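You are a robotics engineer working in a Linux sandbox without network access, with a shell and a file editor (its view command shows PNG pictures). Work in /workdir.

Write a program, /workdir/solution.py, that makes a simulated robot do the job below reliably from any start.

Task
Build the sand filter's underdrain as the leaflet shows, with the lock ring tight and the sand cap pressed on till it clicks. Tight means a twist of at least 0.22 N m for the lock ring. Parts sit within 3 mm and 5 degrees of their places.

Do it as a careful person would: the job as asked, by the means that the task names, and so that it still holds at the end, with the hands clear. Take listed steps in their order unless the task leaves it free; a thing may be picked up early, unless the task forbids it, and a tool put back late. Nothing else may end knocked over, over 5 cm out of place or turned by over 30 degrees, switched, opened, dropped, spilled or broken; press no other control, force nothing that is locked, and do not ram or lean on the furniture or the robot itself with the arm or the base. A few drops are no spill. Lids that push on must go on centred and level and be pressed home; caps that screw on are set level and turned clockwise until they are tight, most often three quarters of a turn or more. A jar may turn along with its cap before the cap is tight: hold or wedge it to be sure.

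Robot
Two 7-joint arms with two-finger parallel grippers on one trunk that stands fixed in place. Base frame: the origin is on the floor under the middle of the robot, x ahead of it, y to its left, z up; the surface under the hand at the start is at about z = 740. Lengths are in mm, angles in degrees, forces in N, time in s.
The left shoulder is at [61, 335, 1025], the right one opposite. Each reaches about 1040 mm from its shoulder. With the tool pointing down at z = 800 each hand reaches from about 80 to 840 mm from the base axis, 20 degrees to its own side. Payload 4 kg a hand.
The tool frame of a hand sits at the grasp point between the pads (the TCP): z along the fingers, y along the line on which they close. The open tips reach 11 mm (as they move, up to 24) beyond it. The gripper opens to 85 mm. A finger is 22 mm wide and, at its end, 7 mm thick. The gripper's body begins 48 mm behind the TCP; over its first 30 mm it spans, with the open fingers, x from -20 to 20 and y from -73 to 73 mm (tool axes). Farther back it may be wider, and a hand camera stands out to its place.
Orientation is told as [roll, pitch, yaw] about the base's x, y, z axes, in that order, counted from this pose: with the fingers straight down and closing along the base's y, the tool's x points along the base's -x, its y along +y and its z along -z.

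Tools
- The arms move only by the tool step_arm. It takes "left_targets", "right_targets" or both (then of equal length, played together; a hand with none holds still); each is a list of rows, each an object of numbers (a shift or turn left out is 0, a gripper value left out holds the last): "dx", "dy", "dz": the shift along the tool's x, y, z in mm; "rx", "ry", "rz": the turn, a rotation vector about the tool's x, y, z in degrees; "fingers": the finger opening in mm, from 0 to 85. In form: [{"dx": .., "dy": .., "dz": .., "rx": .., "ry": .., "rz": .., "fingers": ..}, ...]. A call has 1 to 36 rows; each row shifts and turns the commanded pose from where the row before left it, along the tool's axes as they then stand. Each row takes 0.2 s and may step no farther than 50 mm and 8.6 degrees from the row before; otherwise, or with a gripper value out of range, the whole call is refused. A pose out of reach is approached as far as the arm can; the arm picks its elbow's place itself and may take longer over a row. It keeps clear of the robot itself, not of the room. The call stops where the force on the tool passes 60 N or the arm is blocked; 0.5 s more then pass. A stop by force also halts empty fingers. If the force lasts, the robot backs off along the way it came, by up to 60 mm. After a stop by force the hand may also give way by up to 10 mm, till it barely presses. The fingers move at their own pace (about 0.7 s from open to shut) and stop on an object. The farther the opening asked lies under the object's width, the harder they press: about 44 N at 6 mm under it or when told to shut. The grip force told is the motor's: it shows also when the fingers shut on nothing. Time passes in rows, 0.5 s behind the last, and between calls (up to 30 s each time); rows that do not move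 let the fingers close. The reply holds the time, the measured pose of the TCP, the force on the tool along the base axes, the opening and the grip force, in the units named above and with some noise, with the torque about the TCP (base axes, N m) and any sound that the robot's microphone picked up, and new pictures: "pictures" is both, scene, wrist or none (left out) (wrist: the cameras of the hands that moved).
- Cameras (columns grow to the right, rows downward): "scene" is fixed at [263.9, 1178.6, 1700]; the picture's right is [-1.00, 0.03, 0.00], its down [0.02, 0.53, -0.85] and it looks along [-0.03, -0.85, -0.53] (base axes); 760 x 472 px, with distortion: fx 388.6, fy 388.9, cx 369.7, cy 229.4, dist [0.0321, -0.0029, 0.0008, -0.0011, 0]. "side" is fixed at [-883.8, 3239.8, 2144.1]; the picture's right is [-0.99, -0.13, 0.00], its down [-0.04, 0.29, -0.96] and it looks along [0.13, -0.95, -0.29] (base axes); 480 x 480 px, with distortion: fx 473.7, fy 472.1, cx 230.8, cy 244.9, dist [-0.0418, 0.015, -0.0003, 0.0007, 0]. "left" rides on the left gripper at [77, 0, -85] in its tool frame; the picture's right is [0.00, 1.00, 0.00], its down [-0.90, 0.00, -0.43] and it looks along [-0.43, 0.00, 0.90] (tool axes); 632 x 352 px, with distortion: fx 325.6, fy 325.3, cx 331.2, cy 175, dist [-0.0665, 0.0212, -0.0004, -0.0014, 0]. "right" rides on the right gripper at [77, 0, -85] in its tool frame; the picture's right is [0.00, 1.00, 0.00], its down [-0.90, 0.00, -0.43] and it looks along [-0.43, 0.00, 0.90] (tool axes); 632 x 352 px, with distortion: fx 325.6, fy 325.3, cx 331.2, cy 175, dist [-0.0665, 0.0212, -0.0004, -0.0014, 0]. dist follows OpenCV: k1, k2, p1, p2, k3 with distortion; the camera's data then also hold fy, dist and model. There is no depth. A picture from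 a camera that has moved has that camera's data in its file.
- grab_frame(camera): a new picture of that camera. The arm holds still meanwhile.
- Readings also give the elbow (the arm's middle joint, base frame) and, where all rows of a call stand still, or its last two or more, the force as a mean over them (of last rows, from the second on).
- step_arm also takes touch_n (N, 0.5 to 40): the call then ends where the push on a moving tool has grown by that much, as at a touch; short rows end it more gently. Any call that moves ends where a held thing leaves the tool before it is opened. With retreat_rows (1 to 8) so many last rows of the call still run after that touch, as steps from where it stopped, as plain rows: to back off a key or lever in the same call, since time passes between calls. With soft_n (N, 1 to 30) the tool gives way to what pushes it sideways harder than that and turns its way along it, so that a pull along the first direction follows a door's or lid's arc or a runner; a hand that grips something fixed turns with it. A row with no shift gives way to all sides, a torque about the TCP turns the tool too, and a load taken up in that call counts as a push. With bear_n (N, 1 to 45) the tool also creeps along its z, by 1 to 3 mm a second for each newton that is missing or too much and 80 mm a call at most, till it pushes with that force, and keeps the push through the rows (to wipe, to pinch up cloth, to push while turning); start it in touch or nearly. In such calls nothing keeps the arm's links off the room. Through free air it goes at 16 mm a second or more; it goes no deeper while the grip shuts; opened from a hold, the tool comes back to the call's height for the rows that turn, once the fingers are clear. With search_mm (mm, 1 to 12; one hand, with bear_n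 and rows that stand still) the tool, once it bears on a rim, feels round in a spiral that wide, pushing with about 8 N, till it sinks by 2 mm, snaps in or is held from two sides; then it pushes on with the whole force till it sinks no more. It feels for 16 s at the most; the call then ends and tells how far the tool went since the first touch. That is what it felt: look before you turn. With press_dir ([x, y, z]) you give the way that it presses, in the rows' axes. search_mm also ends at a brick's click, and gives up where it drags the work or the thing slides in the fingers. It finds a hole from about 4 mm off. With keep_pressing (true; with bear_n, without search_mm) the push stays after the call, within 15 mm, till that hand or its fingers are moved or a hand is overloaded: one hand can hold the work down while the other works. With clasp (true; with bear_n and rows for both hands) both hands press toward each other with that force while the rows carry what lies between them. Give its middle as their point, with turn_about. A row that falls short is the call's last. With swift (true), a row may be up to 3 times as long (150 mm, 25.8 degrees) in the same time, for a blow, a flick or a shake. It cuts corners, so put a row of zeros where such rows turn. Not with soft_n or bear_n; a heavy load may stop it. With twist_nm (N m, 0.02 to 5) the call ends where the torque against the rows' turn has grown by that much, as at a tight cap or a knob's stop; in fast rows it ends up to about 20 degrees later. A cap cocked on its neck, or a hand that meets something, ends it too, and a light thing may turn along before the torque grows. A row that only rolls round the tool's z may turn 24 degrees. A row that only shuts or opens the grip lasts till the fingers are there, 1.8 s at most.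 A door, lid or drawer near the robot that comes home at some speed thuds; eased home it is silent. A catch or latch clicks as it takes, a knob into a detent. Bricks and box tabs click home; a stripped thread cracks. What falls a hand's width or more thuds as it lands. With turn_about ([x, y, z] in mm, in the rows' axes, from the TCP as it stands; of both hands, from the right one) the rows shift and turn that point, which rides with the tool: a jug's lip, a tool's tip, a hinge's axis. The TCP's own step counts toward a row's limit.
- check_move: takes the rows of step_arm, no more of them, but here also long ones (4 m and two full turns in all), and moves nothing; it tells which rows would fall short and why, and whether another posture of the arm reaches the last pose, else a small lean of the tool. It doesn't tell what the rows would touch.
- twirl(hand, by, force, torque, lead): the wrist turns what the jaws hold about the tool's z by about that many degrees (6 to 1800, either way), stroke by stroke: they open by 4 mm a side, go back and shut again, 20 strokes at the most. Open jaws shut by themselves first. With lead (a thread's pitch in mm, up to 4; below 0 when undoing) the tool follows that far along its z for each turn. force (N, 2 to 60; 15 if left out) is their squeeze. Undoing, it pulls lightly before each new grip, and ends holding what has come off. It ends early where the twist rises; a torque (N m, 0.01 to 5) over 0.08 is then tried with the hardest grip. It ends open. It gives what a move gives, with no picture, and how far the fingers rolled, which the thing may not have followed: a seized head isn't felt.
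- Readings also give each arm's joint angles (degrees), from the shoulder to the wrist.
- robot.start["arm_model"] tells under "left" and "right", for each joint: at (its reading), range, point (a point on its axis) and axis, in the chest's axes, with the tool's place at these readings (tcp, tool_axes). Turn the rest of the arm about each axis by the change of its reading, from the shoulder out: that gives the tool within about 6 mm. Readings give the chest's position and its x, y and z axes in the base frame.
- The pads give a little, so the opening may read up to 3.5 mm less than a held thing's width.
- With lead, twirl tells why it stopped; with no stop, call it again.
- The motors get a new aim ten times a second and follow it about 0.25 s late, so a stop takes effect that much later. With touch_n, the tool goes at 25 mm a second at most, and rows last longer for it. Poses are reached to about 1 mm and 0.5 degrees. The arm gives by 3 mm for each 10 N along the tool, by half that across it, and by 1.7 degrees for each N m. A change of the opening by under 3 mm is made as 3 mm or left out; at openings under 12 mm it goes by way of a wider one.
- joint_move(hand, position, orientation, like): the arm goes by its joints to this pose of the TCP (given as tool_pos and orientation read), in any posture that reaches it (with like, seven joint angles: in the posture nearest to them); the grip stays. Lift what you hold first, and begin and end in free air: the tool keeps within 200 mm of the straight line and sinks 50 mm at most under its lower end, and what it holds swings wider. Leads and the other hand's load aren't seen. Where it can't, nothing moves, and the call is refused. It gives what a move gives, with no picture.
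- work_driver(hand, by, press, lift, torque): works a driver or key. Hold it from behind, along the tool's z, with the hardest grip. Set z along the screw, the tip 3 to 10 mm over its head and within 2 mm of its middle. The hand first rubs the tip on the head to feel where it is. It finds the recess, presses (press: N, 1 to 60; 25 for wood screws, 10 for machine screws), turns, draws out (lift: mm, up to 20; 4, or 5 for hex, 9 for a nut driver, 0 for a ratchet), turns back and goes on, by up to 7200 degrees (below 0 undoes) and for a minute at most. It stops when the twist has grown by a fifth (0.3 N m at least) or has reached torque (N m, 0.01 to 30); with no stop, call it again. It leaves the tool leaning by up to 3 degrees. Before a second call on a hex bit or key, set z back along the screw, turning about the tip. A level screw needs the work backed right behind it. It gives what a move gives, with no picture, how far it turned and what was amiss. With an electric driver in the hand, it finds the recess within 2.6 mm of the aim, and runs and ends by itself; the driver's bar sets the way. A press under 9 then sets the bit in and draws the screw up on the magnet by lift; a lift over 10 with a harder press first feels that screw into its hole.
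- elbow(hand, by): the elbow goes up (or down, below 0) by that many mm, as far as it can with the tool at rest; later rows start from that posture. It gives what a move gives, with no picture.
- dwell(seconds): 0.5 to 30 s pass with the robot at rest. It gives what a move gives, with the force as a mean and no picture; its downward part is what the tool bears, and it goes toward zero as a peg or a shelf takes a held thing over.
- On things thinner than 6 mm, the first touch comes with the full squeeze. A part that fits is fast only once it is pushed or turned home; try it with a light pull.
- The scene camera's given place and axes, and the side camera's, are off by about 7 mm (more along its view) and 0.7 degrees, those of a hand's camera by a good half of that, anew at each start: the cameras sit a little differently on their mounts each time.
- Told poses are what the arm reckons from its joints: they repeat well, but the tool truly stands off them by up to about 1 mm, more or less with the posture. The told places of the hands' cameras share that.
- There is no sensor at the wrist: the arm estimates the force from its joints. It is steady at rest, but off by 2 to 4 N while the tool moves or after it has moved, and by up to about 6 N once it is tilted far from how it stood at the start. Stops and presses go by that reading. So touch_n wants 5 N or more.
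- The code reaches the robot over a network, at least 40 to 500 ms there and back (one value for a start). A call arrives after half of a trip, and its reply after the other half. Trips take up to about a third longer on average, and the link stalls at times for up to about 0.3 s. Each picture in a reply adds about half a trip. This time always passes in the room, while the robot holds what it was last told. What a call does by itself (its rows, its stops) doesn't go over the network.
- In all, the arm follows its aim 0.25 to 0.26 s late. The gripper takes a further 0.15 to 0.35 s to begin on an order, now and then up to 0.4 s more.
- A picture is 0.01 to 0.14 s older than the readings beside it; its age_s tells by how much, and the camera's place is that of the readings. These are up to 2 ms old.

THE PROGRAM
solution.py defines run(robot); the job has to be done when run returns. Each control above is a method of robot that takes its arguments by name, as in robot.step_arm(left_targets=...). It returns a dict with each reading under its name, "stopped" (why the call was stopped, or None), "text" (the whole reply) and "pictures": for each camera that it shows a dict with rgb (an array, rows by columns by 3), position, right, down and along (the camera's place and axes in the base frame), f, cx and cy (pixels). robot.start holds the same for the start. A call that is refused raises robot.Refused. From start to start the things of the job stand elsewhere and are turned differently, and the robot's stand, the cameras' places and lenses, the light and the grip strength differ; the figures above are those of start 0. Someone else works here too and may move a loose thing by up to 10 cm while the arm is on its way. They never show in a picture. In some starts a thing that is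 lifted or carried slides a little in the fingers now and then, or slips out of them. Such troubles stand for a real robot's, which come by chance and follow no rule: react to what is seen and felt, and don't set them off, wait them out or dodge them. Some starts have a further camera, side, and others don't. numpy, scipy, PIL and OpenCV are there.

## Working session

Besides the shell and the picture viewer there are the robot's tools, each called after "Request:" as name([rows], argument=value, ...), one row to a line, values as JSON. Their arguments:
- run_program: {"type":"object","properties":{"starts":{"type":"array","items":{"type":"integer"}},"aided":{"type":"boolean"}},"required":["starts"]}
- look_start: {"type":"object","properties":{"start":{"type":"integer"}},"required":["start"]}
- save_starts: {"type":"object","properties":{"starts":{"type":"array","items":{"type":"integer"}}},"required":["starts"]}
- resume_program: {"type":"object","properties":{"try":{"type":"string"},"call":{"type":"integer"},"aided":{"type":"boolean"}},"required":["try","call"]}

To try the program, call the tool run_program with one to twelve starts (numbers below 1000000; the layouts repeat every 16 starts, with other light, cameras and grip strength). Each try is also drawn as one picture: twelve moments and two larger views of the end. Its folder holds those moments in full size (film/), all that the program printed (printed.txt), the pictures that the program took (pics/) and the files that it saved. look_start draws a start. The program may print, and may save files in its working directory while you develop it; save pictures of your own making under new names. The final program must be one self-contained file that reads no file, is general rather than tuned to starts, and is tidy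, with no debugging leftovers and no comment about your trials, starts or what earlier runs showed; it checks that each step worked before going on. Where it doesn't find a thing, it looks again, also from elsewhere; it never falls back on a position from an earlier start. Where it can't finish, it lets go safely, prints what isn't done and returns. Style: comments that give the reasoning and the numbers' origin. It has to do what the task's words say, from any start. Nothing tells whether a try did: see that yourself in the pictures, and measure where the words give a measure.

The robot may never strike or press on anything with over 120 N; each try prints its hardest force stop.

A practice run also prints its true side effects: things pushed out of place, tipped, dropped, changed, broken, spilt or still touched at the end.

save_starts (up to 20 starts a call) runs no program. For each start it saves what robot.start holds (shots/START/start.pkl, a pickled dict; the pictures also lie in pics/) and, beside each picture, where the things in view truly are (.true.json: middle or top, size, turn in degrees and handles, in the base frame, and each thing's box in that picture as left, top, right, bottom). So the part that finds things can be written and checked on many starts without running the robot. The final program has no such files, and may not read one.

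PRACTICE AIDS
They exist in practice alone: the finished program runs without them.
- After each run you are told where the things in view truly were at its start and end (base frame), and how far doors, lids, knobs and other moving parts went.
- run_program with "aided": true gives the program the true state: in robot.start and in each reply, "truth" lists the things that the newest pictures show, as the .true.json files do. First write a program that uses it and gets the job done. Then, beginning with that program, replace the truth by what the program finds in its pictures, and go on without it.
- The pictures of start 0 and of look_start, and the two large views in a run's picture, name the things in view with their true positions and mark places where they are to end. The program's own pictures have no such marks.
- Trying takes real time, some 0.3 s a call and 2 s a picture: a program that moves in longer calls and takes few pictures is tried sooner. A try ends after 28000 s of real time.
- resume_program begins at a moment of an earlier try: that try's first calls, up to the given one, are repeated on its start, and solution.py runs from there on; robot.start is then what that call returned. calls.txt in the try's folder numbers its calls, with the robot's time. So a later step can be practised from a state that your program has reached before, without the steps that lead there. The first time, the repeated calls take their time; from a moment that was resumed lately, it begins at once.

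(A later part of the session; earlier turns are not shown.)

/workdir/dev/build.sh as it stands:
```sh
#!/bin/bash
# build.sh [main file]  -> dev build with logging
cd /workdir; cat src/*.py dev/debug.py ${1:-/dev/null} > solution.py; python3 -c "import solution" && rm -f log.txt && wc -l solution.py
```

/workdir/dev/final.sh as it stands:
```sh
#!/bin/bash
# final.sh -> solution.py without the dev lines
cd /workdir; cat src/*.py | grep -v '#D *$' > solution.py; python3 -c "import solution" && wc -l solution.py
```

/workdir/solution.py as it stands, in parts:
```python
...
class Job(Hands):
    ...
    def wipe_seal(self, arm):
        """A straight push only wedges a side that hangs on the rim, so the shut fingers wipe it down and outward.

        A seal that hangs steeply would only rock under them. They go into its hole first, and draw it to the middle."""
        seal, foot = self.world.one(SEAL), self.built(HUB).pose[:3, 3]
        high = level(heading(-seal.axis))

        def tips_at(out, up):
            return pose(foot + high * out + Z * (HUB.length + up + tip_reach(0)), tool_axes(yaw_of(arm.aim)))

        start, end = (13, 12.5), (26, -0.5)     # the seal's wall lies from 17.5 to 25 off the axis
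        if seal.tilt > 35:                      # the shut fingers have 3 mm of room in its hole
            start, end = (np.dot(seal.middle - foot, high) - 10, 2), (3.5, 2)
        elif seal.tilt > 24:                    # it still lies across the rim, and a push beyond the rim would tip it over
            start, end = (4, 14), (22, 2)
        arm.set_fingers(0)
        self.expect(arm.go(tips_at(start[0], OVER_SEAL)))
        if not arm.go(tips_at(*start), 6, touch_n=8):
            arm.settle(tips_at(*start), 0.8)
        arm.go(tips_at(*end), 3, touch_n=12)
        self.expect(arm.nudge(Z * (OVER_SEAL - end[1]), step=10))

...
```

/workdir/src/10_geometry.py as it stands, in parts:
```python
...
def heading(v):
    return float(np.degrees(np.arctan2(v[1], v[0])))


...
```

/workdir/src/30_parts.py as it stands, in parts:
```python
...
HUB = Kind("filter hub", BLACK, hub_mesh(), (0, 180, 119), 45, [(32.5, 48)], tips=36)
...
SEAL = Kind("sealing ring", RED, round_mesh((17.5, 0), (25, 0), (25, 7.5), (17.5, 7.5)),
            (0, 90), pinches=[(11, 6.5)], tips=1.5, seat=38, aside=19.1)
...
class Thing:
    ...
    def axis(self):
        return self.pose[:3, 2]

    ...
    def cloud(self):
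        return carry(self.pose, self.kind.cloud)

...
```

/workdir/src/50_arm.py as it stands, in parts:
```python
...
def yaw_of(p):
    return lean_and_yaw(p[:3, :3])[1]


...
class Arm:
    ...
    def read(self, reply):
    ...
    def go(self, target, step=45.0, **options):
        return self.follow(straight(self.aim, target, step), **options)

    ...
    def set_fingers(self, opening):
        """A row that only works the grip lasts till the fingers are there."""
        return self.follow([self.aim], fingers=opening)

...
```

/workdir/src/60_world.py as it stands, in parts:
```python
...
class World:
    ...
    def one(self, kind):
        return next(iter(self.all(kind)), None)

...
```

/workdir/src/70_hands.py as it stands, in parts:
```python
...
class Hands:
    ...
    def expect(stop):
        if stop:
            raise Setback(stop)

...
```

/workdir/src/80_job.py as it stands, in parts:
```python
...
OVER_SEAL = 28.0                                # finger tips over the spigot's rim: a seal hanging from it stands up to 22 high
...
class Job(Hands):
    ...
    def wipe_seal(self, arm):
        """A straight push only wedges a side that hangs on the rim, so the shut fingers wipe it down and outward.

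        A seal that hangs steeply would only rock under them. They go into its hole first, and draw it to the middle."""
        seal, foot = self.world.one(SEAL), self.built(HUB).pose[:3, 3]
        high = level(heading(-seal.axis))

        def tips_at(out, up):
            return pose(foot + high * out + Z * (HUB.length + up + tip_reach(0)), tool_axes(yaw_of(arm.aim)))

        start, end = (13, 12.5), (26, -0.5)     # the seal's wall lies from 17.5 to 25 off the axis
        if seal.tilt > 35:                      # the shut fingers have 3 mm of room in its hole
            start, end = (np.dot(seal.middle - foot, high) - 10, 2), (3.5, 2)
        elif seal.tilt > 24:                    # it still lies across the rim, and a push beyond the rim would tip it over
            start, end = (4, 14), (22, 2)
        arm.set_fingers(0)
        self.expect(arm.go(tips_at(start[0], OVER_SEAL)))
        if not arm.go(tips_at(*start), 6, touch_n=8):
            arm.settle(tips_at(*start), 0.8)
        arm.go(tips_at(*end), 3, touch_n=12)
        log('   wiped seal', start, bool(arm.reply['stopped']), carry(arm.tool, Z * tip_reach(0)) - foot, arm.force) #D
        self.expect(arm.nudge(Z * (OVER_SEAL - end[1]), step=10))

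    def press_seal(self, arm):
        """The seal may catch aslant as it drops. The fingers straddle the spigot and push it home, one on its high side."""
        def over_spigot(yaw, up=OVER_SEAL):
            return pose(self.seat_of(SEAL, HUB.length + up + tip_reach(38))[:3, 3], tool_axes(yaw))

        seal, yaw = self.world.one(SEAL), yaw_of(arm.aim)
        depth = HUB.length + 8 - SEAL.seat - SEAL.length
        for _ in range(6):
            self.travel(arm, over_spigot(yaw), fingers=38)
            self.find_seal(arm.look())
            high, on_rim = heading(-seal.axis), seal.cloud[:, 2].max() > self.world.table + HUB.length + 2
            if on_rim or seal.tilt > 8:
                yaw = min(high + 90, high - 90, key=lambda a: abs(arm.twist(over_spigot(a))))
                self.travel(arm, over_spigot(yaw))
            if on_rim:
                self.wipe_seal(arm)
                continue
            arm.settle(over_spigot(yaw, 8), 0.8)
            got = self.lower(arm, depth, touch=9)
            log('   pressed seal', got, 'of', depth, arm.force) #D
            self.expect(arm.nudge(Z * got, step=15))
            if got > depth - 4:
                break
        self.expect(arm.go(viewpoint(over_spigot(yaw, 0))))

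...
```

```bash
cd /workdir && export OMP_NUM_THREADS=1 OPENBLAS_NUM_THREADS=1 && cp solution.py /tmp/final_057.py && for f in /tmp/tail_0*.py; do echo == $f; cat $f | cut -c1-200 | head -30; done; cat dev/m_h.py; cat dev/resume.sh
```

```text
== /tmp/tail_038_start114.py
import base64 as _b64
_S=b'gASVfRQAAAAAAAB9lCiMBXRhYmxllIwWbnVtcHkuX2NvcmUubXVsdGlhcnJheZSMBnNjYWxhcpSTlIwFbnVtcHmUjAVkdHlwZZSTlIwCZjiUiYiHlFKUKEsDjAE8lE5OTkr/////Sv////9LAHSUYkMIWuR2eIYYh0CUhpRSlIwGYm9yZGVylGgCjAxfcmVjb25
_AM={'left': {'at': [14.02, 19.32, -22.35, 75.44, 7.23, 86.64, 144.38], 'range': [[-175.0, 175.0], [-126.0, 126.0], [-175.0, 175.0], [2.0, 145.0], [-175.0, 175.0], [-117.0, 117.0], [-175.0, 175.0]], '
def RESUME(robot):
    robot.start.setdefault('arm_model',_AM); j=Job(robot); load_state(j,_pk.loads(_b64.b64decode(_S))); return j
def run(robot):
    import traceback
    j=RESUME(robot)
    try:
        w=j.world; hub=w.one(HUB); seal=w.one(SEAL)
        for a in j.arms: a.aim=a.tool
        arm=min(j.arms,key=lambda a:norm(a.tool[:3,3]-hub.middle)); j.working=arm; w.set_table(arm.table)
        seal.pose=j.seat_of(SEAL)
        j.press_seal(arm); j.confirm(arm,seal)
    except Exception: print(traceback.format_exc()[-900:])
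    for l in open('log.txt'):
        if 'seal' in l and 'TRUE' not in l or 'seated' in l or 'refit' in l: print(l[:170].rstrip())
== /tmp/tail_039_start111.py
import base64 as _b64
_S=b'gASVvhQAAAAAAAB9lCiMBXRhYmxllIwWbnVtcHkuX2NvcmUubXVsdGlhcnJheZSMBnNjYWxhcpSTlIwFbnVtcHmUjAVkdHlwZZSTlIwCZjiUiYiHlFKUKEsDjAE8lE5OTkr/////Sv////9LAHSUYkMIY3a1ifMbh0CUhpRSlIwGYm9yZGVylGgCjAxfcmVjb25
_AM={'left': {'at': [14.02, 19.32, -22.35, 75.44, 7.23, 86.64, 144.38], 'range': [[-175.0, 175.0], [-126.0, 126.0], [-175.0, 175.0], [2.0, 145.0], [-175.0, 175.0], [-117.0, 117.0], [-175.0, 175.0]], '
def RESUME(robot):
    robot.start.setdefault('arm_model',_AM); j=Job(robot); load_state(j,_pk.loads(_b64.b64decode(_S))); return j
def run(robot):
    import traceback
    j=RESUME(robot)
    try:
        w=j.world; hub=w.one(HUB); seal=w.one(SEAL)
        for a in j.arms: a.aim=a.tool
        arm=min(j.arms,key=lambda a:norm(a.tool[:3,3]-hub.middle)); j.working=arm; w.set_table(arm.table)
        seal.pose=j.seat_of(SEAL)
        j.press_seal(arm); j.confirm(arm,seal)
    except Exception: print(traceback.format_exc()[-900:])
    for l in open('log.txt'):
        if 'seal' in l and 'TRUE' not in l or 'seated' in l or 'refit' in l: print(l[:170].rstrip())
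== /tmp/tail_040_start8.py
import base64 as _b64
_S=b'gASVPhQAAAAAAAB9lCiMBXRhYmxllIwWbnVtcHkuX2NvcmUubXVsdGlhcnJheZSMBnNjYWxhcpSTlIwFbnVtcHmUjAVkdHlwZZSTlIwCZjiUiYiHlFKUKEsDjAE8lE5OTkr/////Sv////9LAHSUYkMIT6h8fxskh0CUhpRSlIwGYm9yZGVylGgCjAxfcmVjb25
_AM={'left': {'at': [14.02, 19.32, -22.35, 75.44, 7.23, 86.64, 144.38], 'range': [[-175.0, 175.0], [-126.0, 126.0], [-175.0, 175.0], [2.0, 145.0], [-175.0, 175.0], [-117.0, 117.0], [-175.0, 175.0]], '
def RESUME(robot):
    robot.start.setdefault('arm_model',_AM); j=Job(robot); load_state(j,_pk.loads(_b64.b64decode(_S))); return j
def run(robot):
    import traceback
    j=RESUME(robot)
    try:
        w=j.world; hub=w.one(HUB); seal=w.one(SEAL)
        for a in j.arms: a.aim=a.tool
        arm=min(j.arms,key=lambda a:norm(a.tool[:3,3]-hub.middle)); j.working=arm; w.set_table(arm.table)
        seal.pose=j.seat_of(SEAL)
        j.press_seal(arm); j.confirm(arm,seal)
    except Exception: print(traceback.format_exc()[-900:])
    for l in open('log.txt'):
        if 'seal' in l and 'TRUE' not in l or 'seated' in l or 'refit' in l: print(l[:170].rstrip())
== /tmp/tail_041_start12.py
import base64 as _b64
_S=b'gASVthQAAAAAAAB9lCiMBXRhYmxllIwWbnVtcHkuX2NvcmUubXVsdGlhcnJheZSMBnNjYWxhcpSTlIwFbnVtcHmUjAVkdHlwZZSTlIwCZjiUiYiHlFKUKEsDjAE8lE5OTkr/////Sv////9LAHSUYkMIcugFVBEjh0CUhpRSlIwGYm9yZGVylGgCjAxfcmVjb25
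_AM={'left': {'at': [14.02, 19.32, -22.35, 75.44, 7.23, 86.64, 144.38], 'range': [[-175.0, 175.0], [-126.0, 126.0], [-175.0, 175.0], [2.0, 145.0], [-175.0, 175.0], [-117.0, 117.0], [-175.0, 175.0]], '
def RESUME(robot):
    robot.start.setdefault('arm_model',_AM); j=Job(robot); load_state(j,_pk.loads(_b64.b64decode(_S))); return j
def run(robot):
    import traceback
    j=RESUME(robot)
    try:
        w=j.world; hub=w.one(HUB); seal=w.one(SEAL)
        for a in j.arms: a.aim=a.tool
        arm=min(j.arms,key=lambda a:norm(a.tool[:3,3]-hub.middle)); j.working=arm; w.set_table(arm.table)
        seal.pose=j.seat_of(SEAL)
        j.press_seal(arm); j.confirm(arm,seal)
    except Exception: print(traceback.format_exc()[-900:])
    for l in open('log.txt'):
        if 'seal' in l and 'TRUE' not in l or 'seated' in l or 'refit' in l: print(l[:170].rstrip())
def run(robot):
    import traceback
    j=RESUME(robot); w=j.world; h=j.built(HUB); j.move_built(pose(np.append(np.array((564,60))-h.pose[:2,3],0)))
    j.working=j.right; w.set_table(j.right.table)
    for a in j.arms: a.aim=a.tool; a.held=None
    seal=w.one(SEAL); seal.pose=j.seat_of(SEAL)
    try:
        j.right.nudge(Z*40); j.press_seal(j.right); j.confirm(j.right,seal)
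    except Exception: print(traceback.format_exc()[-600:])
    for l in open('log.txt'):
        if ('seal' in l or 'seated' in l) and 'TRUE' not in l: print(l.replace("'size': [50.0, 50.0, 8.0], ",'').replace("'name': 'sealing ring', ",'')[:110].rstrip())
#!/bin/bash
# resume.sh runs/NNN_startS/name.state main.py : dev build whose RESUME(robot) gives the Job at that state
cd /workdir; python3 - "$1" > /tmp/res.py <<'PY'
import sys,base64,pickle
am=pickle.load(open('/workdir/shots/0/start.pkl','rb'))['arm_model']
print("import base64 as _b64\n_S=%r\n_AM=%r"%(base64.b64encode(open(sys.argv[1],'rb').read()),am))
print("def RESUME(robot):\n    robot.start.setdefault('arm_model',_AM); j=Job(robot); load_state(j,_pk.loads(_b64.b64decode(_S))); return j")
PY
cat $2 >> /tmp/res.py; dev/build.sh /tmp/res.py
```

```bash
cd /workdir && export OMP_NUM_THREADS=1 OPENBLAS_NUM_THREADS=1 && dev/build.sh /tmp/tail_038_start114.py
```

```text
2439 solution.py
```

Request:
resume_program(try="038_start114", call=295, aided=true)

```text
start 114: the program ran to its end; ended at 540 s after 34 calls; force stops 0; side effects: none; picture: runs/057_start114/film.png
truly, at the start (base frame, mm): filter hub middle [398.0, -19.0, 772.0], turned -73.0 degrees; slotted lateral middle [654.0, 84.0, 754.0], turned -84.0 degrees; slotted lateral middle [598.0, 242.0, 754.0], turned 12.0 degrees; slotted lateral middle [759.0, 241.0, 754.0], turned 175.0 degrees; slotted lateral middle [385.0, 352.0, 754.0], turned -120.0 degrees; slotted lateral middle [484.0, 207.0, 754.0], turned 112.0 degrees; slotted lateral middle [521.0, 47.0, 754.0], turned -38.0 degrees; slotted lateral middle [559.0, 391.0, 754.0], turned -13.0 degrees; hub cover middle [383.0, -241.0, 747.0], turned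 144.0 degrees; sealing ring middle [413.0, -351.0, 744.0], turned -166.0 degrees; standpipe middle [493.0, -429.0, 827.0], turned 51.0 degrees; diffuser basket middle [524.0, -324.0, 756.0], turned 33.0 degrees; diffuser shield middle [594.0, -90.0, 746.0], turned -23.0 degrees; lock ring middle [370.0, -129.0, 748.0], turned 91.0 degrees; sand cap middle [558.0, -463.0, 751.0], turned -127.0 degrees; pipe holder middle [630.0, -385.0, 753.0], turned -90.0 degrees
truly, at the end (base frame, mm): filter hub middle [466.0, 35.0, 772.0], turned -59.0 degrees; slotted lateral middle [421.0, 106.0, 754.0], turned 123.0 degrees; slotted lateral middle [444.0, -47.0, 754.0], turned -105.0 degrees; slotted lateral middle [539.0, 77.0, 754.0], turned 29.0 degrees; slotted lateral middle [384.0, 54.0, 754.0], turned 168.0 degrees; slotted lateral middle [394.0, -9.0, 754.0], turned -149.0 degrees; slotted lateral middle [485.0, 116.0, 754.0], turned 77.0 degrees; slotted lateral middle [546.0, 11.0, 754.0], turned -19.0 degrees; slotted lateral middle [507.0, -39.0, 754.0], turned -63.0 degrees; hub cover middle [466.0, 35.0, 771.0], turned 102.0 degrees; sealing ring middle [466.0, 35.0, 782.0], turned -121.0 degrees; standpipe middle [493.0, -429.0, 827.0], turned 51.0 degrees; diffuser basket middle [524.0, -324.0, 756.0], turned 33.0 degrees; diffuser shield middle [594.0, -90.0, 746.0], turned -23.0 degrees; lock ring middle [370.0, -129.0, 748.0], turned 91.0 degrees; leaflet middle [847.0, -67.0, 873.0], turned -83.0 degrees
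[493]    find seal 0.92 0.77 [-0.24  1.72 59.64] 18.74
[493]    refit spigot's mouth 0.9 1.0 [460.76  31.15 739.79] moved [0.02 0.02 0.  ] -0.0
[504]    wiped seal (13, 12.5) False [-18.2  -18.28  63.33] [-0.1  0.8  1.4]
[506]    find seal 1.0 0.84 [-4.9  -0.89 58.78] 49.93
[506]    refit spigot's mouth 0.93 0.73 [463.64  34.12 739.79] moved [ 0.03 -0.02  0.  ] -0.0
[519]    wiped seal (np.float64(-18.664675429693904), 2) False [ 3.1   1.91 66.43] [-0.6 -1.1  1.1]
[522]    find seal 0.99 0.78 [-0.64 -0.82 59.87] 25.85
[522]    refit spigot's mouth 0.85 0.71 [465.15  34.6  739.79] moved [-0.05 -0.08  0.  ] -0.0
[530]    wiped seal (4, 14) False [20.61 11.48 70.13] [ 1.2 -2.1  7. ]
[533]    find seal 0.98 0.67 [ 0.34  1.22 42.14] 0.59
[533]    refit spigot's mouth 0.73 1.0 [465.78  35.03 739.79] moved [-0.   -0.01  0.  ] -0.0
[538]    pressed seal 24.6 of 26.5 [ 1.7 -2.   5.6]
[540]    seated 0.98 0.85 [ 0.12  0.61 -0.09] 3.03
```

```bash
cd /workdir && export OMP_NUM_THREADS=1 OPENBLAS_NUM_THREADS=1
dev/build.sh /tmp/tail_038_start114.py && sed -i 's/elif seal.tilt > 24: /elif seal.tilt > 0:  /' solution.py && grep -n "seal.tilt >" solution.py
```

```text
2439 solution.py
1976:        if seal.tilt > 35:                      # the shut fingers have 3 mm of room in its hole
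1978:        elif seal.tilt > 0:                     # it still lies across the rim, and a push beyond the rim would tip it over
1999:            if on_rim or seal.tilt > 8:
```

Request:
resume_program(try="038_start114", call=295, aided=true)

```text
start 114: the program ran to its end; ended at 534 s after 26 calls; force stops 0; side effects: none; picture: runs/058_start114/film.png
truly, at the start (base frame, mm): filter hub middle [398.0, -19.0, 772.0], turned -73.0 degrees; slotted lateral middle [654.0, 84.0, 754.0], turned -84.0 degrees; slotted lateral middle [598.0, 242.0, 754.0], turned 12.0 degrees; slotted lateral middle [759.0, 241.0, 754.0], turned 175.0 degrees; slotted lateral middle [385.0, 352.0, 754.0], turned -120.0 degrees; slotted lateral middle [484.0, 207.0, 754.0], turned 112.0 degrees; slotted lateral middle [521.0, 47.0, 754.0], turned -38.0 degrees; slotted lateral middle [559.0, 391.0, 754.0], turned -13.0 degrees; hub cover middle [383.0, -241.0, 747.0], turned 144.0 degrees; sealing ring middle [413.0, -351.0, 744.0], turned -166.0 degrees; standpipe middle [493.0, -429.0, 827.0], turned 51.0 degrees; diffuser basket middle [524.0, -324.0, 756.0], turned 33.0 degrees; diffuser shield middle [594.0, -90.0, 746.0], turned -23.0 degrees; lock ring middle [370.0, -129.0, 748.0], turned 91.0 degrees; sand cap middle [558.0, -463.0, 751.0], turned -127.0 degrees; pipe holder middle [630.0, -385.0, 753.0], turned -90.0 degrees
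truly, at the end (base frame, mm): filter hub middle [460.0, 30.0, 772.0], turned -60.0 degrees; slotted lateral middle [418.0, 103.0, 754.0], turned 118.0 degrees; slotted lateral middle [440.0, -52.0, 754.0], turned -102.0 degrees; slotted lateral middle [532.0, 72.0, 754.0], turned 30.0 degrees; slotted lateral middle [378.0, 52.0, 754.0], turned 165.0 degrees; slotted lateral middle [387.0, -14.0, 754.0], turned -149.0 degrees; slotted lateral middle [481.0, 111.0, 754.0], turned 74.0 degrees; slotted lateral middle [541.0, 9.0, 754.0], turned -14.0 degrees; slotted lateral middle [503.0, -42.0, 754.0], turned -58.0 degrees; hub cover middle [459.0, 30.0, 771.0], turned 102.0 degrees; sealing ring middle [460.0, 30.0, 782.0], turned -123.0 degrees; standpipe middle [493.0, -429.0, 827.0], turned 51.0 degrees; diffuser basket middle [524.0, -324.0, 756.0], turned 33.0 degrees; diffuser shield middle [594.0, -90.0, 746.0], turned -23.0 degrees; lock ring middle [370.0, -129.0, 748.0], turned 91.0 degrees; leaflet middle [847.0, -67.0, 873.0], turned -83.0 degrees
[493]    find seal 0.96 0.76 [ 0.08  1.47 59.76] 17.64
[493]    refit spigot's mouth 0.9 1.0 [461.07  30.84 739.79] moved [0.02 0.   0.  ] -0.0
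[504]    wiped seal (4, 14) False [-16.68 -14.19  67.93] [0.1 0.7 4.2]
[507]    find seal 0.98 0.78 [-1.66 -0.36 56.38] 14.77
[507]    refit spigot's mouth 0.88 1.0 [458.88  30.21 739.79] moved [-0.01  0.    0.  ] -0.0
[520]    wiped seal (4, 14) False [-16.27 -15.    66.23] [0.1 0.6 1.7]
[522]    find seal 0.96 0.76 [-0.36  0.34 54.98] 14.23
[522]    refit spigot's mouth 0.97 1.0 [458.53  30.05 739.79] moved [0.01 0.   0.  ] -0.0
[532]    pressed seal 25.4 of 26.5 [ 0.8 -1.8  3.6]
[534]    seated 0.98 0.73 [ 0.75  0.85 -0.53] 3.18
```

```bash
cd /workdir && export OMP_NUM_THREADS=1 OPENBLAS_NUM_THREADS=1 && dev/build.sh /tmp/tail_039_start111.py && sed -i 's/elif seal.tilt > 24: /elif seal.tilt > 0:  /' solution.py
```

```text
2439 solution.py
```

Request:
resume_program(try="039_start111", call=283, aided=true)

```text
start 111: the program ran to its end; ended at 551 s after 27 calls; force stops 0; side effects: none; picture: runs/059_start111/film.png
truly, at the start (base frame, mm): filter hub middle [603.0, 66.0, 772.0], turned -35.0 degrees; slotted lateral middle [348.0, -111.0, 754.0], turned 79.0 degrees; slotted lateral middle [410.0, -20.0, 754.0], turned 90.0 degrees; slotted lateral middle [526.0, 204.0, 754.0], turned 114.0 degrees; slotted lateral middle [821.0, 174.0, 754.0], turned 22.0 degrees; slotted lateral middle [411.0, 226.0, 754.0], turned -88.0 degrees; slotted lateral middle [439.0, 394.0, 754.0], turned -36.0 degrees; slotted lateral middle [383.0, 111.0, 754.0], turned -155.0 degrees; slotted lateral middle [466.0, -8.0, 754.0], turned 105.0 degrees; hub cover middle [516.0, -283.0, 747.0], turned 144.0 degrees; sealing ring middle [562.0, -63.0, 744.0], turned -131.0 degrees; standpipe middle [499.0, -408.0, 827.0], turned -138.0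 degrees; diffuser basket middle [697.0, -123.0, 756.0], turned 84.0 degrees; diffuser shield middle [375.0, -326.0, 746.0], turned 58.0 degrees; lock ring middle [502.0, -494.0, 748.0], turned -149.0 degrees; sand cap middle [425.0, -410.0, 751.0], turned 133.0 degrees
truly, at the end (base frame, mm): filter hub middle [566.0, -1.0, 772.0], turned -57.0 degrees; slotted lateral middle [484.0, 16.0, 754.0], turned 169.0 degrees; slotted lateral middle [584.0, 82.0, 754.0], turned 78.0 degrees; slotted lateral middle [637.0, 45.0, 754.0], turned 33.0 degrees; slotted lateral middle [649.0, -18.0, 754.0], turned -12.0 degrees; slotted lateral middle [550.0, -83.0, 754.0], turned -100.0 degrees; slotted lateral middle [612.0, -72.0, 754.0], turned -57.0 degrees; slotted lateral middle [496.0, -47.0, 754.0], turned -146.0 degrees; slotted lateral middle [522.0, 71.0, 754.0], turned 120.0 degrees; hub cover middle [566.0, -1.0, 771.0], turned 173.0 degrees; sealing ring middle [565.0, -1.0, 782.0], turned -118.0 degrees; standpipe middle [499.0, -408.0, 827.0], turned -138.0 degrees; diffuser basket middle [697.0, -123.0, 756.0], turned 84.0 degrees; diffuser shield middle [375.0, -326.0, 746.0], turned 58.0 degrees; lock ring middle [502.0, -494.0, 748.0], turned -149.0 degrees; sand cap middle [425.0, -410.0, 751.0], turned 133.0 degrees
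[515]    find seal 0.94 0.79 [ 0.64  0.65 59.14] 20.73
[515]    refit spigot's mouth 0.92 1.0 [566.17  -1.   739.49] moved [0. 0. 0.] -0.0
[528]    wiped seal (4, 14) False [-20.23  -8.33  66.12] [-0.4  1.4 -0.6]
[530]    find seal 0.97 0.81 [-0.19  0.75 56.41] 14.05
[530]    refit spigot's mouth 0.98 1.0 [565.92  -0.87 739.49] moved [0.01 0.   0.  ] -0.0
[540]    wiped seal (4, 14) False [-20.78  -4.82  66.12] [ 2.1  2.8 -1.2]
[543]    find seal 0.97 0.81 [ 0.07  0.42 56.23] 14.12
[543]    refit spigot's mouth 1.0 1.0 [565.92  -1.06 739.49] moved [0.02 0.01 0.  ] -0.0
[549]    pressed seal 24.8 of 26.5 [1.2 0.8 2.1]
[551]    seated 0.96 0.76 [-1.39  0.39  1.2 ] 2.11
```

```bash
cd /workdir && export OMP_NUM_THREADS=1 OPENBLAS_NUM_THREADS=1 && dev/build.sh /tmp/tail_040_start8.py && sed -i 's/elif seal.tilt > 24: /elif seal.tilt > 0:  /' solution.py
```

```text
2439 solution.py
```

Request:
resume_program(try="040_start8", call=249, aided=true)

```text
start 8: the program ran to its end; ended at 502 s after 16 calls; force stops 0; side effects: none; picture: runs/060_start8/film.png
truly, at the start (base frame, mm): filter hub middle [403.0, 108.0, 772.0], turned -21.0 degrees; slotted lateral middle [646.0, 340.0, 754.0], turned 139.0 degrees; slotted lateral middle [555.0, 43.0, 754.0], turned 17.0 degrees; slotted lateral middle [722.0, 105.0, 754.0], turned 98.0 degrees; slotted lateral middle [532.0, 207.0, 754.0], turned 174.0 degrees; slotted lateral middle [367.0, 288.0, 754.0], turned 124.0 degrees; slotted lateral middle [534.0, 127.0, 754.0], turned 7.0 degrees; slotted lateral middle [429.0, 486.0, 754.0], turned 48.0 degrees; slotted lateral middle [652.0, 508.0, 754.0], turned 127.0 degrees; hub cover middle [472.0, -215.0, 747.0], turned -86.0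 degrees; sealing ring middle [440.0, -340.0, 744.0], turned 33.0 degrees; standpipe middle [640.0, 119.0, 827.0], turned 146.0 degrees; diffuser basket middle [666.0, -426.0, 756.0], turned 14.0 degrees; diffuser shield middle [525.0, -95.0, 746.0], turned 105.0 degrees; lock ring middle [615.0, -105.0, 748.0], turned 164.0 degrees; sand cap middle [592.0, -375.0, 751.0], turned 41.0 degrees
truly, at the end (base frame, mm): filter hub middle [453.0, -2.0, 772.0], turned -17.0 degrees; slotted lateral middle [414.0, 73.0, 754.0], turned 117.0 degrees; slotted lateral middle [527.0, 38.0, 754.0], turned 28.0 degrees; slotted lateral middle [491.0, -77.0, 754.0], turned -64.0 degrees; slotted lateral middle [373.0, 24.0, 754.0], turned 162.0 degrees; slotted lateral middle [478.0, 79.0, 754.0], turned 73.0 degrees; slotted lateral middle [533.0, -27.0, 754.0], turned -19.0 degrees; slotted lateral middle [378.0, -39.0, 754.0], turned -155.0 degrees; slotted lateral middle [428.0, -82.0, 754.0], turned -108.0 degrees; hub cover middle [453.0, -2.0, 771.0], turned -76.0 degrees; sealing ring middle [452.0, -3.0, 782.0], turned 74.0 degrees; standpipe middle [640.0, 119.0, 827.0], turned 146.0 degrees; diffuser basket middle [666.0, -426.0, 756.0], turned 14.0 degrees; diffuser shield middle [660.0, -1.0, 746.0], turned 111.0 degrees; lock ring middle [615.0, -105.0, 748.0], turned 164.0 degrees; sand cap middle [592.0, -375.0, 751.0], turned 41.0 degrees
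[480]    find seal 0.91 0.8 [ 1.03  0.49 55.99] 16.86
[480]    refit spigot's mouth 0.97 1.0 [454.19  -1.29 738.91] moved [-0. -0.  0.] 0.0
[492]    wiped seal (4, 14) False [-17.59 -14.41  66.5 ] [0.7 1.4 0.4]
[495]    find seal 0.95 0.65 [-1.85 -0.79 42.06] 2.34
[495]    refit spigot's mouth 0.88 1.0 [453.83  -1.76 738.91] moved [0.03 0.13 0.  ] 0.0
[499]    pressed seal 23.7 of 26.5 [ 1.  -1.4  6.4]
[502]    seated 0.98 0.85 [-1.07 -0.13  0.4 ] 2.15
```

```bash
cd /workdir && export OMP_NUM_THREADS=1 OPENBLAS_NUM_THREADS=1 && dev/build.sh /tmp/tail_041_start12.py && sed -i 's/elif seal.tilt > 24: /elif seal.tilt > 0:  /' solution.py
```

```text
2439 solution.py
```

Request:
resume_program(try="041_start12", call=235, aided=true)

```text
start 12: the program ran to its end; ended at 515 s after 17 calls; force stops 0; side effects: none; picture: runs/061_start12/film.png
truly, at the start (base frame, mm): filter hub middle [620.0, -73.0, 772.0], turned 155.0 degrees; slotted lateral middle [447.0, 447.0, 754.0], turned -175.0 degrees; slotted lateral middle [437.0, 105.0, 754.0], turned 130.0 degrees; slotted lateral middle [574.0, 183.0, 754.0], turned -168.0 degrees; slotted lateral middle [435.0, 247.0, 754.0], turned -16.0 degrees; slotted lateral middle [423.0, 362.0, 754.0], turned -53.0 degrees; slotted lateral middle [307.0, 242.0, 754.0], turned 113.0 degrees; slotted lateral middle [644.0, 65.0, 754.0], turned 35.0 degrees; hub cover middle [406.0, -124.0, 747.0], turned 177.0 degrees; sealing ring middle [401.0, -454.0, 744.0], turned 136.0 degrees; standpipe middle [477.0, -354.0, 827.0], turned -144.0 degrees; diffuser basket middle [632.0, -245.0, 756.0], turned -111.0 degrees; lock ring middle [393.0, -245.0, 748.0], turned 102.0 degrees; sand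 cap middle [523.0, -122.0, 751.0], turned 2.0 degrees; pipe holder middle [580.0, -385.0, 753.0], turned -90.0 degrees; leaflet middle [823.0, -73.0, 873.0], turned -94.0 degrees
truly, at the end (base frame, mm): filter hub middle [530.0, 39.0, 772.0], turned 171.0 degrees; slotted lateral middle [461.0, -9.0, 754.0], turned -146.0 degrees; slotted lateral middle [481.0, 108.0, 754.0], turned 125.0 degrees; slotted lateral middle [447.0, 53.0, 754.0], turned 170.0 degrees; slotted lateral middle [580.0, -30.0, 754.0], turned -54.0 degrees; slotted lateral middle [544.0, 123.0, 754.0], turned 81.0 degrees; slotted lateral middle [516.0, -44.0, 754.0], turned -100.0 degrees; slotted lateral middle [614.0, 26.0, 754.0], turned -9.0 degrees; slotted lateral middle [598.0, 89.0, 754.0], turned 36.0 degrees; hub cover middle [530.0, 39.0, 771.0], turned -173.0 degrees; sealing ring middle [529.0, 39.0, 782.0], turned -164.0 degrees; standpipe middle [477.0, -354.0, 827.0], turned -144.0 degrees; diffuser basket middle [632.0, -245.0, 756.0], turned -111.0 degrees; diffuser shield middle [327.0, -6.0, 746.0], turned 138.0 degrees; lock ring middle [393.0, -245.0, 748.0], turned 102.0 degrees; sand cap middle [523.0, -122.0, 751.0], turned 2.0 degrees
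[488]    find seal 0.96 0.74 [ 0.11  0.38 58.27] 17.63
[488]    refit spigot's mouth 0.85 1.0 [530.69  38.58 740.38] moved [0.09 0.13 0.  ] -0.0
[502]    wiped seal (4, 14) False [-19.37  -9.82  66.63] [0.6 0.2 1.1]
[505]    find seal 0.93 0.78 [-0.45 -0.7  56.18] 13.23
[505]    refit spigot's mouth 0.97 1.0 [529.94  37.7  740.38] moved [ 0. -0.  0.] -0.0
[512]    pressed seal 26.4 of 26.5 [ 0.6 -1.   2.4]
[514]    seated 0.98 0.85 [-1.01  0.59 -0.12] 2.65
```

```bash
cd /workdir && export OMP_NUM_THREADS=1 OPENBLAS_NUM_THREADS=1 && python3 - <<'E'
p='src/80_job.py'; s=open(p).read()
old=s[s.index("        start, end = (13, 12.5), (26, -0.5)"):s.index("        arm.set_fingers(0)\n        self.expect(arm.go(tips_at(start[0], OVER_SEAL)))")]
new='''        start, end = (4, 14), (22, 2)           # the seal's wall lies from 17.5 to 25 off the axis; a push beyond it tips it over
        if seal.tilt > 35:                      # the shut fingers have 3 mm of room in its hole
            start, end = (np.dot(seal.middle - foot, high) - 10, 2), (3.5, 2)
'''
new=new.replace("        start, end = (4, 14), (22, 2)           # the seal's wall lies from 17.5 to 25 off the axis; a push beyond it tips it over\n",
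"        # The seal's wall lies from 17.5 to 25 off the axis. A wipe that ends beyond it would tip the seal over.\n        start, end = (4, 14), (22, 2)\n")
s=s.replace(old,new)
s=s.replace("        seal, yaw = self.world.one(SEAL), yaw_of(arm.aim)\n        depth = HUB.length + 8","        seal, yaw, wedged = self.world.one(SEAL), yaw_of(arm.aim), False\n        depth = HUB.length + 8")
s=s.replace("""            high, on_rim = heading(-seal.axis), seal.cloud[:, 2].max() > self.world.table + HUB.length + 2
""","""            # On the spigot's top end it stands up to 2 mm over the rim; the picture may add 1.5 to that.
            high, over = heading(-seal.axis), seal.cloud[:, 2].max() - self.world.table - HUB.length
            on_rim = over > (0 if wedged else 3.5)
""")
s=s.replace("""            if on_rim:
                self.wipe_seal(arm)
                continue
""","""            wedged = not on_rim                 # that is, if the push that follows doesn't go through
            if on_rim:
                self.wipe_seal(arm)
                continue
""")
open(p,'w').write(s)
E
sed -n '/def wipe_seal/,/def thread_on/p' src/80_job.py; dev/build.sh /tmp/tail_039_start111.py
```

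```text
    def wipe_seal(self, arm):
        """A straight push only wedges a side that hangs on the rim, so the shut fingers wipe it down and outward.

        A seal that hangs steeply would only rock under them. They go into its hole first, and draw it to the middle."""
        seal, foot = self.world.one(SEAL), self.built(HUB).pose[:3, 3]
        high = level(heading(-seal.axis))

        def tips_at(out, up):
            return pose(foot + high * out + Z * (HUB.length + up + tip_reach(0)), tool_axes(yaw_of(arm.aim)))

        # The seal's wall lies from 17.5 to 25 off the axis. A wipe that ends beyond it would tip the seal over.
        start, end = (4, 14), (22, 2)
        if seal.tilt > 35:                      # the shut fingers have 3 mm of room in its hole
            start, end = (np.dot(seal.middle - foot, high) - 10, 2), (3.5, 2)
        arm.set_fingers(0)
        self.expect(arm.go(tips_at(start[0], OVER_SEAL)))
        if not arm.go(tips_at(*start), 6, touch_n=8):
            arm.settle(tips_at(*start), 0.8)
        arm.go(tips_at(*end), 3, touch_n=12)
        log('   wiped seal', start, bool(arm.reply['stopped']), carry(arm.tool, Z * tip_reach(0)) - foot, arm.force) #D
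        self.expect(arm.nudge(Z * (OVER_SEAL - end[1]), step=10))

    def press_seal(self, arm):
        """The seal may catch aslant as it drops. The fingers straddle the spigot and push it home, one on its high side."""
        def over_spigot(yaw, up=OVER_SEAL):
            return pose(self.seat_of(SEAL, HUB.length + up + tip_reach(38))[:3, 3], tool_axes(yaw))

        seal, yaw, wedged = self.world.one(SEAL), yaw_of(arm.aim), False
        depth = HUB.length + 8 - SEAL.seat - SEAL.length
        for _ in range(6):
            self.travel(arm, over_spigot(yaw), fingers=38)
            self.find_seal(arm.look())
            # On the spigot's top end it stands up to 2 mm over the rim; the picture may add 1.5 to that.
            high, over = heading(-seal.axis), seal.cloud[:, 2].max() - self.world.table - HUB.length
            on_rim = over > (0 if wedged else 3.5)
            if on_rim or seal.tilt > 8:
                yaw = min(high + 90, high - 90, key=lambda a: abs(arm.twist(over_spigot(a))))
                self.travel(arm, over_spigot(yaw))
            wedged = not on_rim                 # that is, if the push that follows doesn't go through
            if on_rim:
                self.wipe_seal(arm)
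                continue
            arm.settle(over_spigot(yaw, 8), 0.8)
            got = self.lower(arm, depth, touch=9)
            log('   pressed seal', got, 'of', depth, arm.force) #D
            self.expect(arm.nudge(Z * got, step=15))
            if got > depth - 4:
                break
        self.expect(arm.go(viewpoint(over_spigot(yaw, 0))))

    def thread_on(self, arm):
2441 solution.py
```

Request:
resume_program(try="039_start111", call=283, aided=true)

```text
start 111: the program ran to its end; ended at 538 s after 17 calls; force stops 0; side effects: none; picture: runs/062_start111/film.png
truly, at the start (base frame, mm): filter hub middle [603.0, 66.0, 772.0], turned -35.0 degrees; slotted lateral middle [348.0, -111.0, 754.0], turned 79.0 degrees; slotted lateral middle [410.0, -20.0, 754.0], turned 90.0 degrees; slotted lateral middle [526.0, 204.0, 754.0], turned 114.0 degrees; slotted lateral middle [821.0, 174.0, 754.0], turned 22.0 degrees; slotted lateral middle [411.0, 226.0, 754.0], turned -88.0 degrees; slotted lateral middle [439.0, 394.0, 754.0], turned -36.0 degrees; slotted lateral middle [383.0, 111.0, 754.0], turned -155.0 degrees; slotted lateral middle [466.0, -8.0, 754.0], turned 105.0 degrees; hub cover middle [516.0, -283.0, 747.0], turned 144.0 degrees; sealing ring middle [562.0, -63.0, 744.0], turned -131.0 degrees; standpipe middle [499.0, -408.0, 827.0], turned -138.0 degrees; diffuser basket middle [697.0, -123.0, 756.0], turned 84.0 degrees; diffuser shield middle [375.0, -326.0, 746.0], turned 58.0 degrees; lock ring middle [502.0, -494.0, 748.0], turned -149.0 degrees; sand cap middle [425.0, -410.0, 751.0], turned 133.0 degrees
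truly, at the end (base frame, mm): filter hub middle [566.0, -1.0, 772.0], turned -57.0 degrees; slotted lateral middle [484.0, 16.0, 754.0], turned 169.0 degrees; slotted lateral middle [584.0, 82.0, 754.0], turned 79.0 degrees; slotted lateral middle [637.0, 45.0, 754.0], turned 33.0 degrees; slotted lateral middle [649.0, -18.0, 754.0], turned -12.0 degrees; slotted lateral middle [550.0, -83.0, 754.0], turned -100.0 degrees; slotted lateral middle [612.0, -72.0, 754.0], turned -57.0 degrees; slotted lateral middle [496.0, -47.0, 754.0], turned -146.0 degrees; slotted lateral middle [522.0, 71.0, 754.0], turned 120.0 degrees; hub cover middle [567.0, 0.0, 771.0], turned 173.0 degrees; sealing ring middle [565.0, -1.0, 782.0], turned -117.0 degrees; standpipe middle [499.0, -408.0, 827.0], turned -138.0 degrees; diffuser basket middle [697.0, -123.0, 756.0], turned 84.0 degrees; diffuser shield middle [375.0, -326.0, 746.0], turned 58.0 degrees; lock ring middle [502.0, -494.0, 748.0], turned -149.0 degrees; sand cap middle [425.0, -410.0, 751.0], turned 133.0 degrees
[515]    find seal 0.93 0.79 [ 0.65  0.65 59.15] 20.8
[515]    refit spigot's mouth 0.91 1.0 [566.16  -1.   739.49] moved [ 0. -0.  0.] -0.0
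[527]    wiped seal (4, 14) False [-20.86  -8.6   65.82] [-0.4  1.4  1.2]
[529]    find seal 0.93 0.68 [-1.56  0.67 42.6 ] 1.7
[529]    refit spigot's mouth 1.0 1.0 [565.99  -0.41 739.49] moved [0.01 0.01 0.  ] -0.0
[535]    pressed seal 25.0 of 26.5 [-1.2 -1.3  3.4]
[537]    seated 0.94 0.77 [-1.29  0.22  1.21] 2.23
```

```bash
cd /workdir && export OMP_NUM_THREADS=1 OPENBLAS_NUM_THREADS=1 && dev/build.sh /tmp/tail_040_start8.py
```

```text
2441 solution.py
```

Request:
resume_program(try="040_start8", call=249, aided=true)

```text
start 8: the program ran to its end; ended at 491 s after 8 calls; force stops 0; side effects: none; picture: runs/063_start8/film.png
truly, at the start (base frame, mm): filter hub middle [403.0, 108.0, 772.0], turned -21.0 degrees; slotted lateral middle [646.0, 340.0, 754.0], turned 139.0 degrees; slotted lateral middle [555.0, 43.0, 754.0], turned 17.0 degrees; slotted lateral middle [722.0, 105.0, 754.0], turned 98.0 degrees; slotted lateral middle [532.0, 207.0, 754.0], turned 174.0 degrees; slotted lateral middle [367.0, 288.0, 754.0], turned 124.0 degrees; slotted lateral middle [534.0, 127.0, 754.0], turned 7.0 degrees; slotted lateral middle [429.0, 486.0, 754.0], turned 48.0 degrees; slotted lateral middle [652.0, 508.0, 754.0], turned 127.0 degrees; hub cover middle [472.0, -215.0, 747.0], turned -86.0 degrees; sealing ring middle [440.0, -340.0, 744.0], turned 33.0 degrees; standpipe middle [640.0, 119.0, 827.0], turned 146.0 degrees; diffuser basket middle [666.0, -426.0, 756.0], turned 14.0 degrees; diffuser shield middle [525.0, -95.0, 746.0], turned 105.0 degrees; lock ring middle [615.0, -105.0, 748.0], turned 164.0 degrees; sand cap middle [592.0, -375.0, 751.0], turned 41.0 degrees
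truly, at the end (base frame, mm): filter hub middle [454.0, -2.0, 772.0], turned -17.0 degrees; slotted lateral middle [414.0, 73.0, 754.0], turned 118.0 degrees; slotted lateral middle [527.0, 38.0, 754.0], turned 28.0 degrees; slotted lateral middle [491.0, -77.0, 754.0], turned -64.0 degrees; slotted lateral middle [373.0, 24.0, 754.0], turned 162.0 degrees; slotted lateral middle [478.0, 79.0, 754.0], turned 73.0 degrees; slotted lateral middle [533.0, -27.0, 754.0], turned -19.0 degrees; slotted lateral middle [378.0, -39.0, 754.0], turned -155.0 degrees; slotted lateral middle [428.0, -82.0, 754.0], turned -108.0 degrees; hub cover middle [453.0, -2.0, 771.0], turned -76.0 degrees; sealing ring middle [453.0, -2.0, 782.0], turned 74.0 degrees; standpipe middle [640.0, 119.0, 827.0], turned 146.0 degrees; diffuser basket middle [666.0, -426.0, 756.0], turned 14.0 degrees; diffuser shield middle [660.0, -1.0, 746.0], turned 111.0 degrees; lock ring middle [615.0, -105.0, 748.0], turned 164.0 degrees; pipe holder middle [630.0, -285.0, 753.0], turned -90.0 degrees
[480]    find seal 0.93 0.81 [ 1.46  0.36 56.35] 16.17
[480]    refit spigot's mouth 0.94 1.0 [454.38  -1.49 738.91] moved [-0.    0.01  0.  ] 0.0
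[488]    pressed seal 24.5 of 26.5 [ 2.4 -0.9  4.1]
[490]    seated 0.97 0.81 [-0.53 -0.45 -0.24] 3.36
```

```bash
cd /workdir && export OMP_NUM_THREADS=1 OPENBLAS_NUM_THREADS=1 && dev/resume.sh runs/046_start313/s17.state dev/m_h.py
```

```text
2440 solution.py
```

Request:
resume_program(try="045_start313", call=258, aided=true)

```text
start 313: the program ran to its end; ended at 474 s after 26 calls; force stops 0; side effects: none; picture: runs/064_start313/film.png
truly, at the start (base frame, mm): filter hub middle [581.0, -119.0, 772.0], turned -171.0 degrees; slotted lateral middle [519.0, 190.0, 754.0], turned -168.0 degrees; slotted lateral middle [400.0, 226.0, 754.0], turned 109.0 degrees; slotted lateral middle [730.0, 104.0, 754.0], turned 114.0 degrees; slotted lateral middle [655.0, -4.0, 754.0], turned -179.0 degrees; slotted lateral middle [600.0, 79.0, 754.0], turned 159.0 degrees; slotted lateral middle [510.0, -18.0, 754.0], turned -177.0 degrees; slotted lateral middle [659.0, 217.0, 754.0], turned -19.0 degrees; slotted lateral middle [623.0, 360.0, 754.0], turned 71.0 degrees; hub cover middle [421.0, -385.0, 747.0], turned 97.0 degrees; sealing ring middle [413.0, -40.0, 744.0], turned 173.0 degrees; standpipe middle [750.0, -473.0, 827.0], turned 15.0 degrees; diffuser basket middle [619.0, -256.0, 756.0], turned 119.0 degrees; diffuser shield middle [480.0, -255.0, 746.0], turned 80.0 degrees; lock ring middle [429.0, -509.0, 748.0], turned 94.0 degrees; sand cap middle [529.0, -366.0, 751.0], turned -81.0 degrees
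truly, at the end (base frame, mm): filter hub middle [561.0, 51.0, 772.0], turned 174.0 degrees; slotted lateral middle [479.0, 64.0, 754.0], turned 168.0 degrees; slotted lateral middle [625.0, 106.0, 754.0], turned 43.0 degrees; slotted lateral middle [569.0, 136.0, 754.0], turned 85.0 degrees; slotted lateral middle [510.0, 118.0, 754.0], turned 127.0 degrees; slotted lateral middle [552.0, -32.0, 754.0], turned -98.0 degrees; slotted lateral middle [494.0, 2.0, 754.0], turned -146.0 degrees; slotted lateral middle [617.0, -12.0, 754.0], turned -46.0 degrees; slotted lateral middle [645.0, 46.0, 754.0], turned -1.0 degrees; hub cover middle [561.0, 51.0, 771.0], turned 141.0 degrees; sealing ring middle [561.0, 51.0, 782.0], turned 171.0 degrees; standpipe middle [750.0, -473.0, 827.0], turned 15.0 degrees; diffuser basket middle [619.0, -256.0, 756.0], turned 119.0 degrees; diffuser shield middle [480.0, -255.0, 746.0], turned 80.0 degrees; lock ring middle [429.0, -509.0, 748.0], turned 94.0 degrees; leaflet middle [898.0, -170.0, 873.0], turned -84.0 degrees
[442]    find seal 0.89 0.79 [-0.35  0.14 60.69] 27.63
[453]    wiped seal (4, 14) False [ -2.81 -19.38  71.97] [-2.4  3.3  9.5]
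[456]    find seal 0.98 0.76 [-0.6  -2.93 60.1 ] 26.41
[464]    wiped seal (4, 14) False [ -1.59 -21.24  66.17] [-0.6  0.1  1.7]
[467]    find seal 0.96 0.68 [-0.05 -0.38 42.57] 1.16
[472]    pressed seal 26.0 of 26.5 [0.  0.2 3.2]
[474]    seated 0.99 0.85 [-0.17 -1.    0.43] 2.65
```

```bash
cd /workdir && export OMP_NUM_THREADS=1 OPENBLAS_NUM_THREADS=1 && dev/final.sh && python3 dev/lint.py | cut -c1-200 && cp solution.py /tmp/final_065.py && cp solution.py dev/final_065.py.bak && awk 'length>125' solution.py; grep -nE 'truth|log\(|open\(|pickle|#D' solution.py
```

```text
2299 solution.py
unused top ['run']
attrs set, never read set()
unused in locate {'taken'}
long []
['    log = np.log(cv2.GaussianBlur(rgb, (0, 0), 0.9) + 6)', '    trials = []', '            trials += [(*slide(picture, kind, at, votes, 8), kind, tilt, votes) for _, at in tried[:3]]', '    trials.s
        options = [(room(arm, tool), arm, tool) for arm, tool in tools if arm.reaches(tool) and arm.reaches(shifted(tool, way))]
OVER_SEAL = 28.0                                # finger tips over the spigot's rim: a seal hanging from it stands up to 22 high
364:    log = np.log(cv2.GaussianBlur(rgb, (0, 0), 0.9) + 6)
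```

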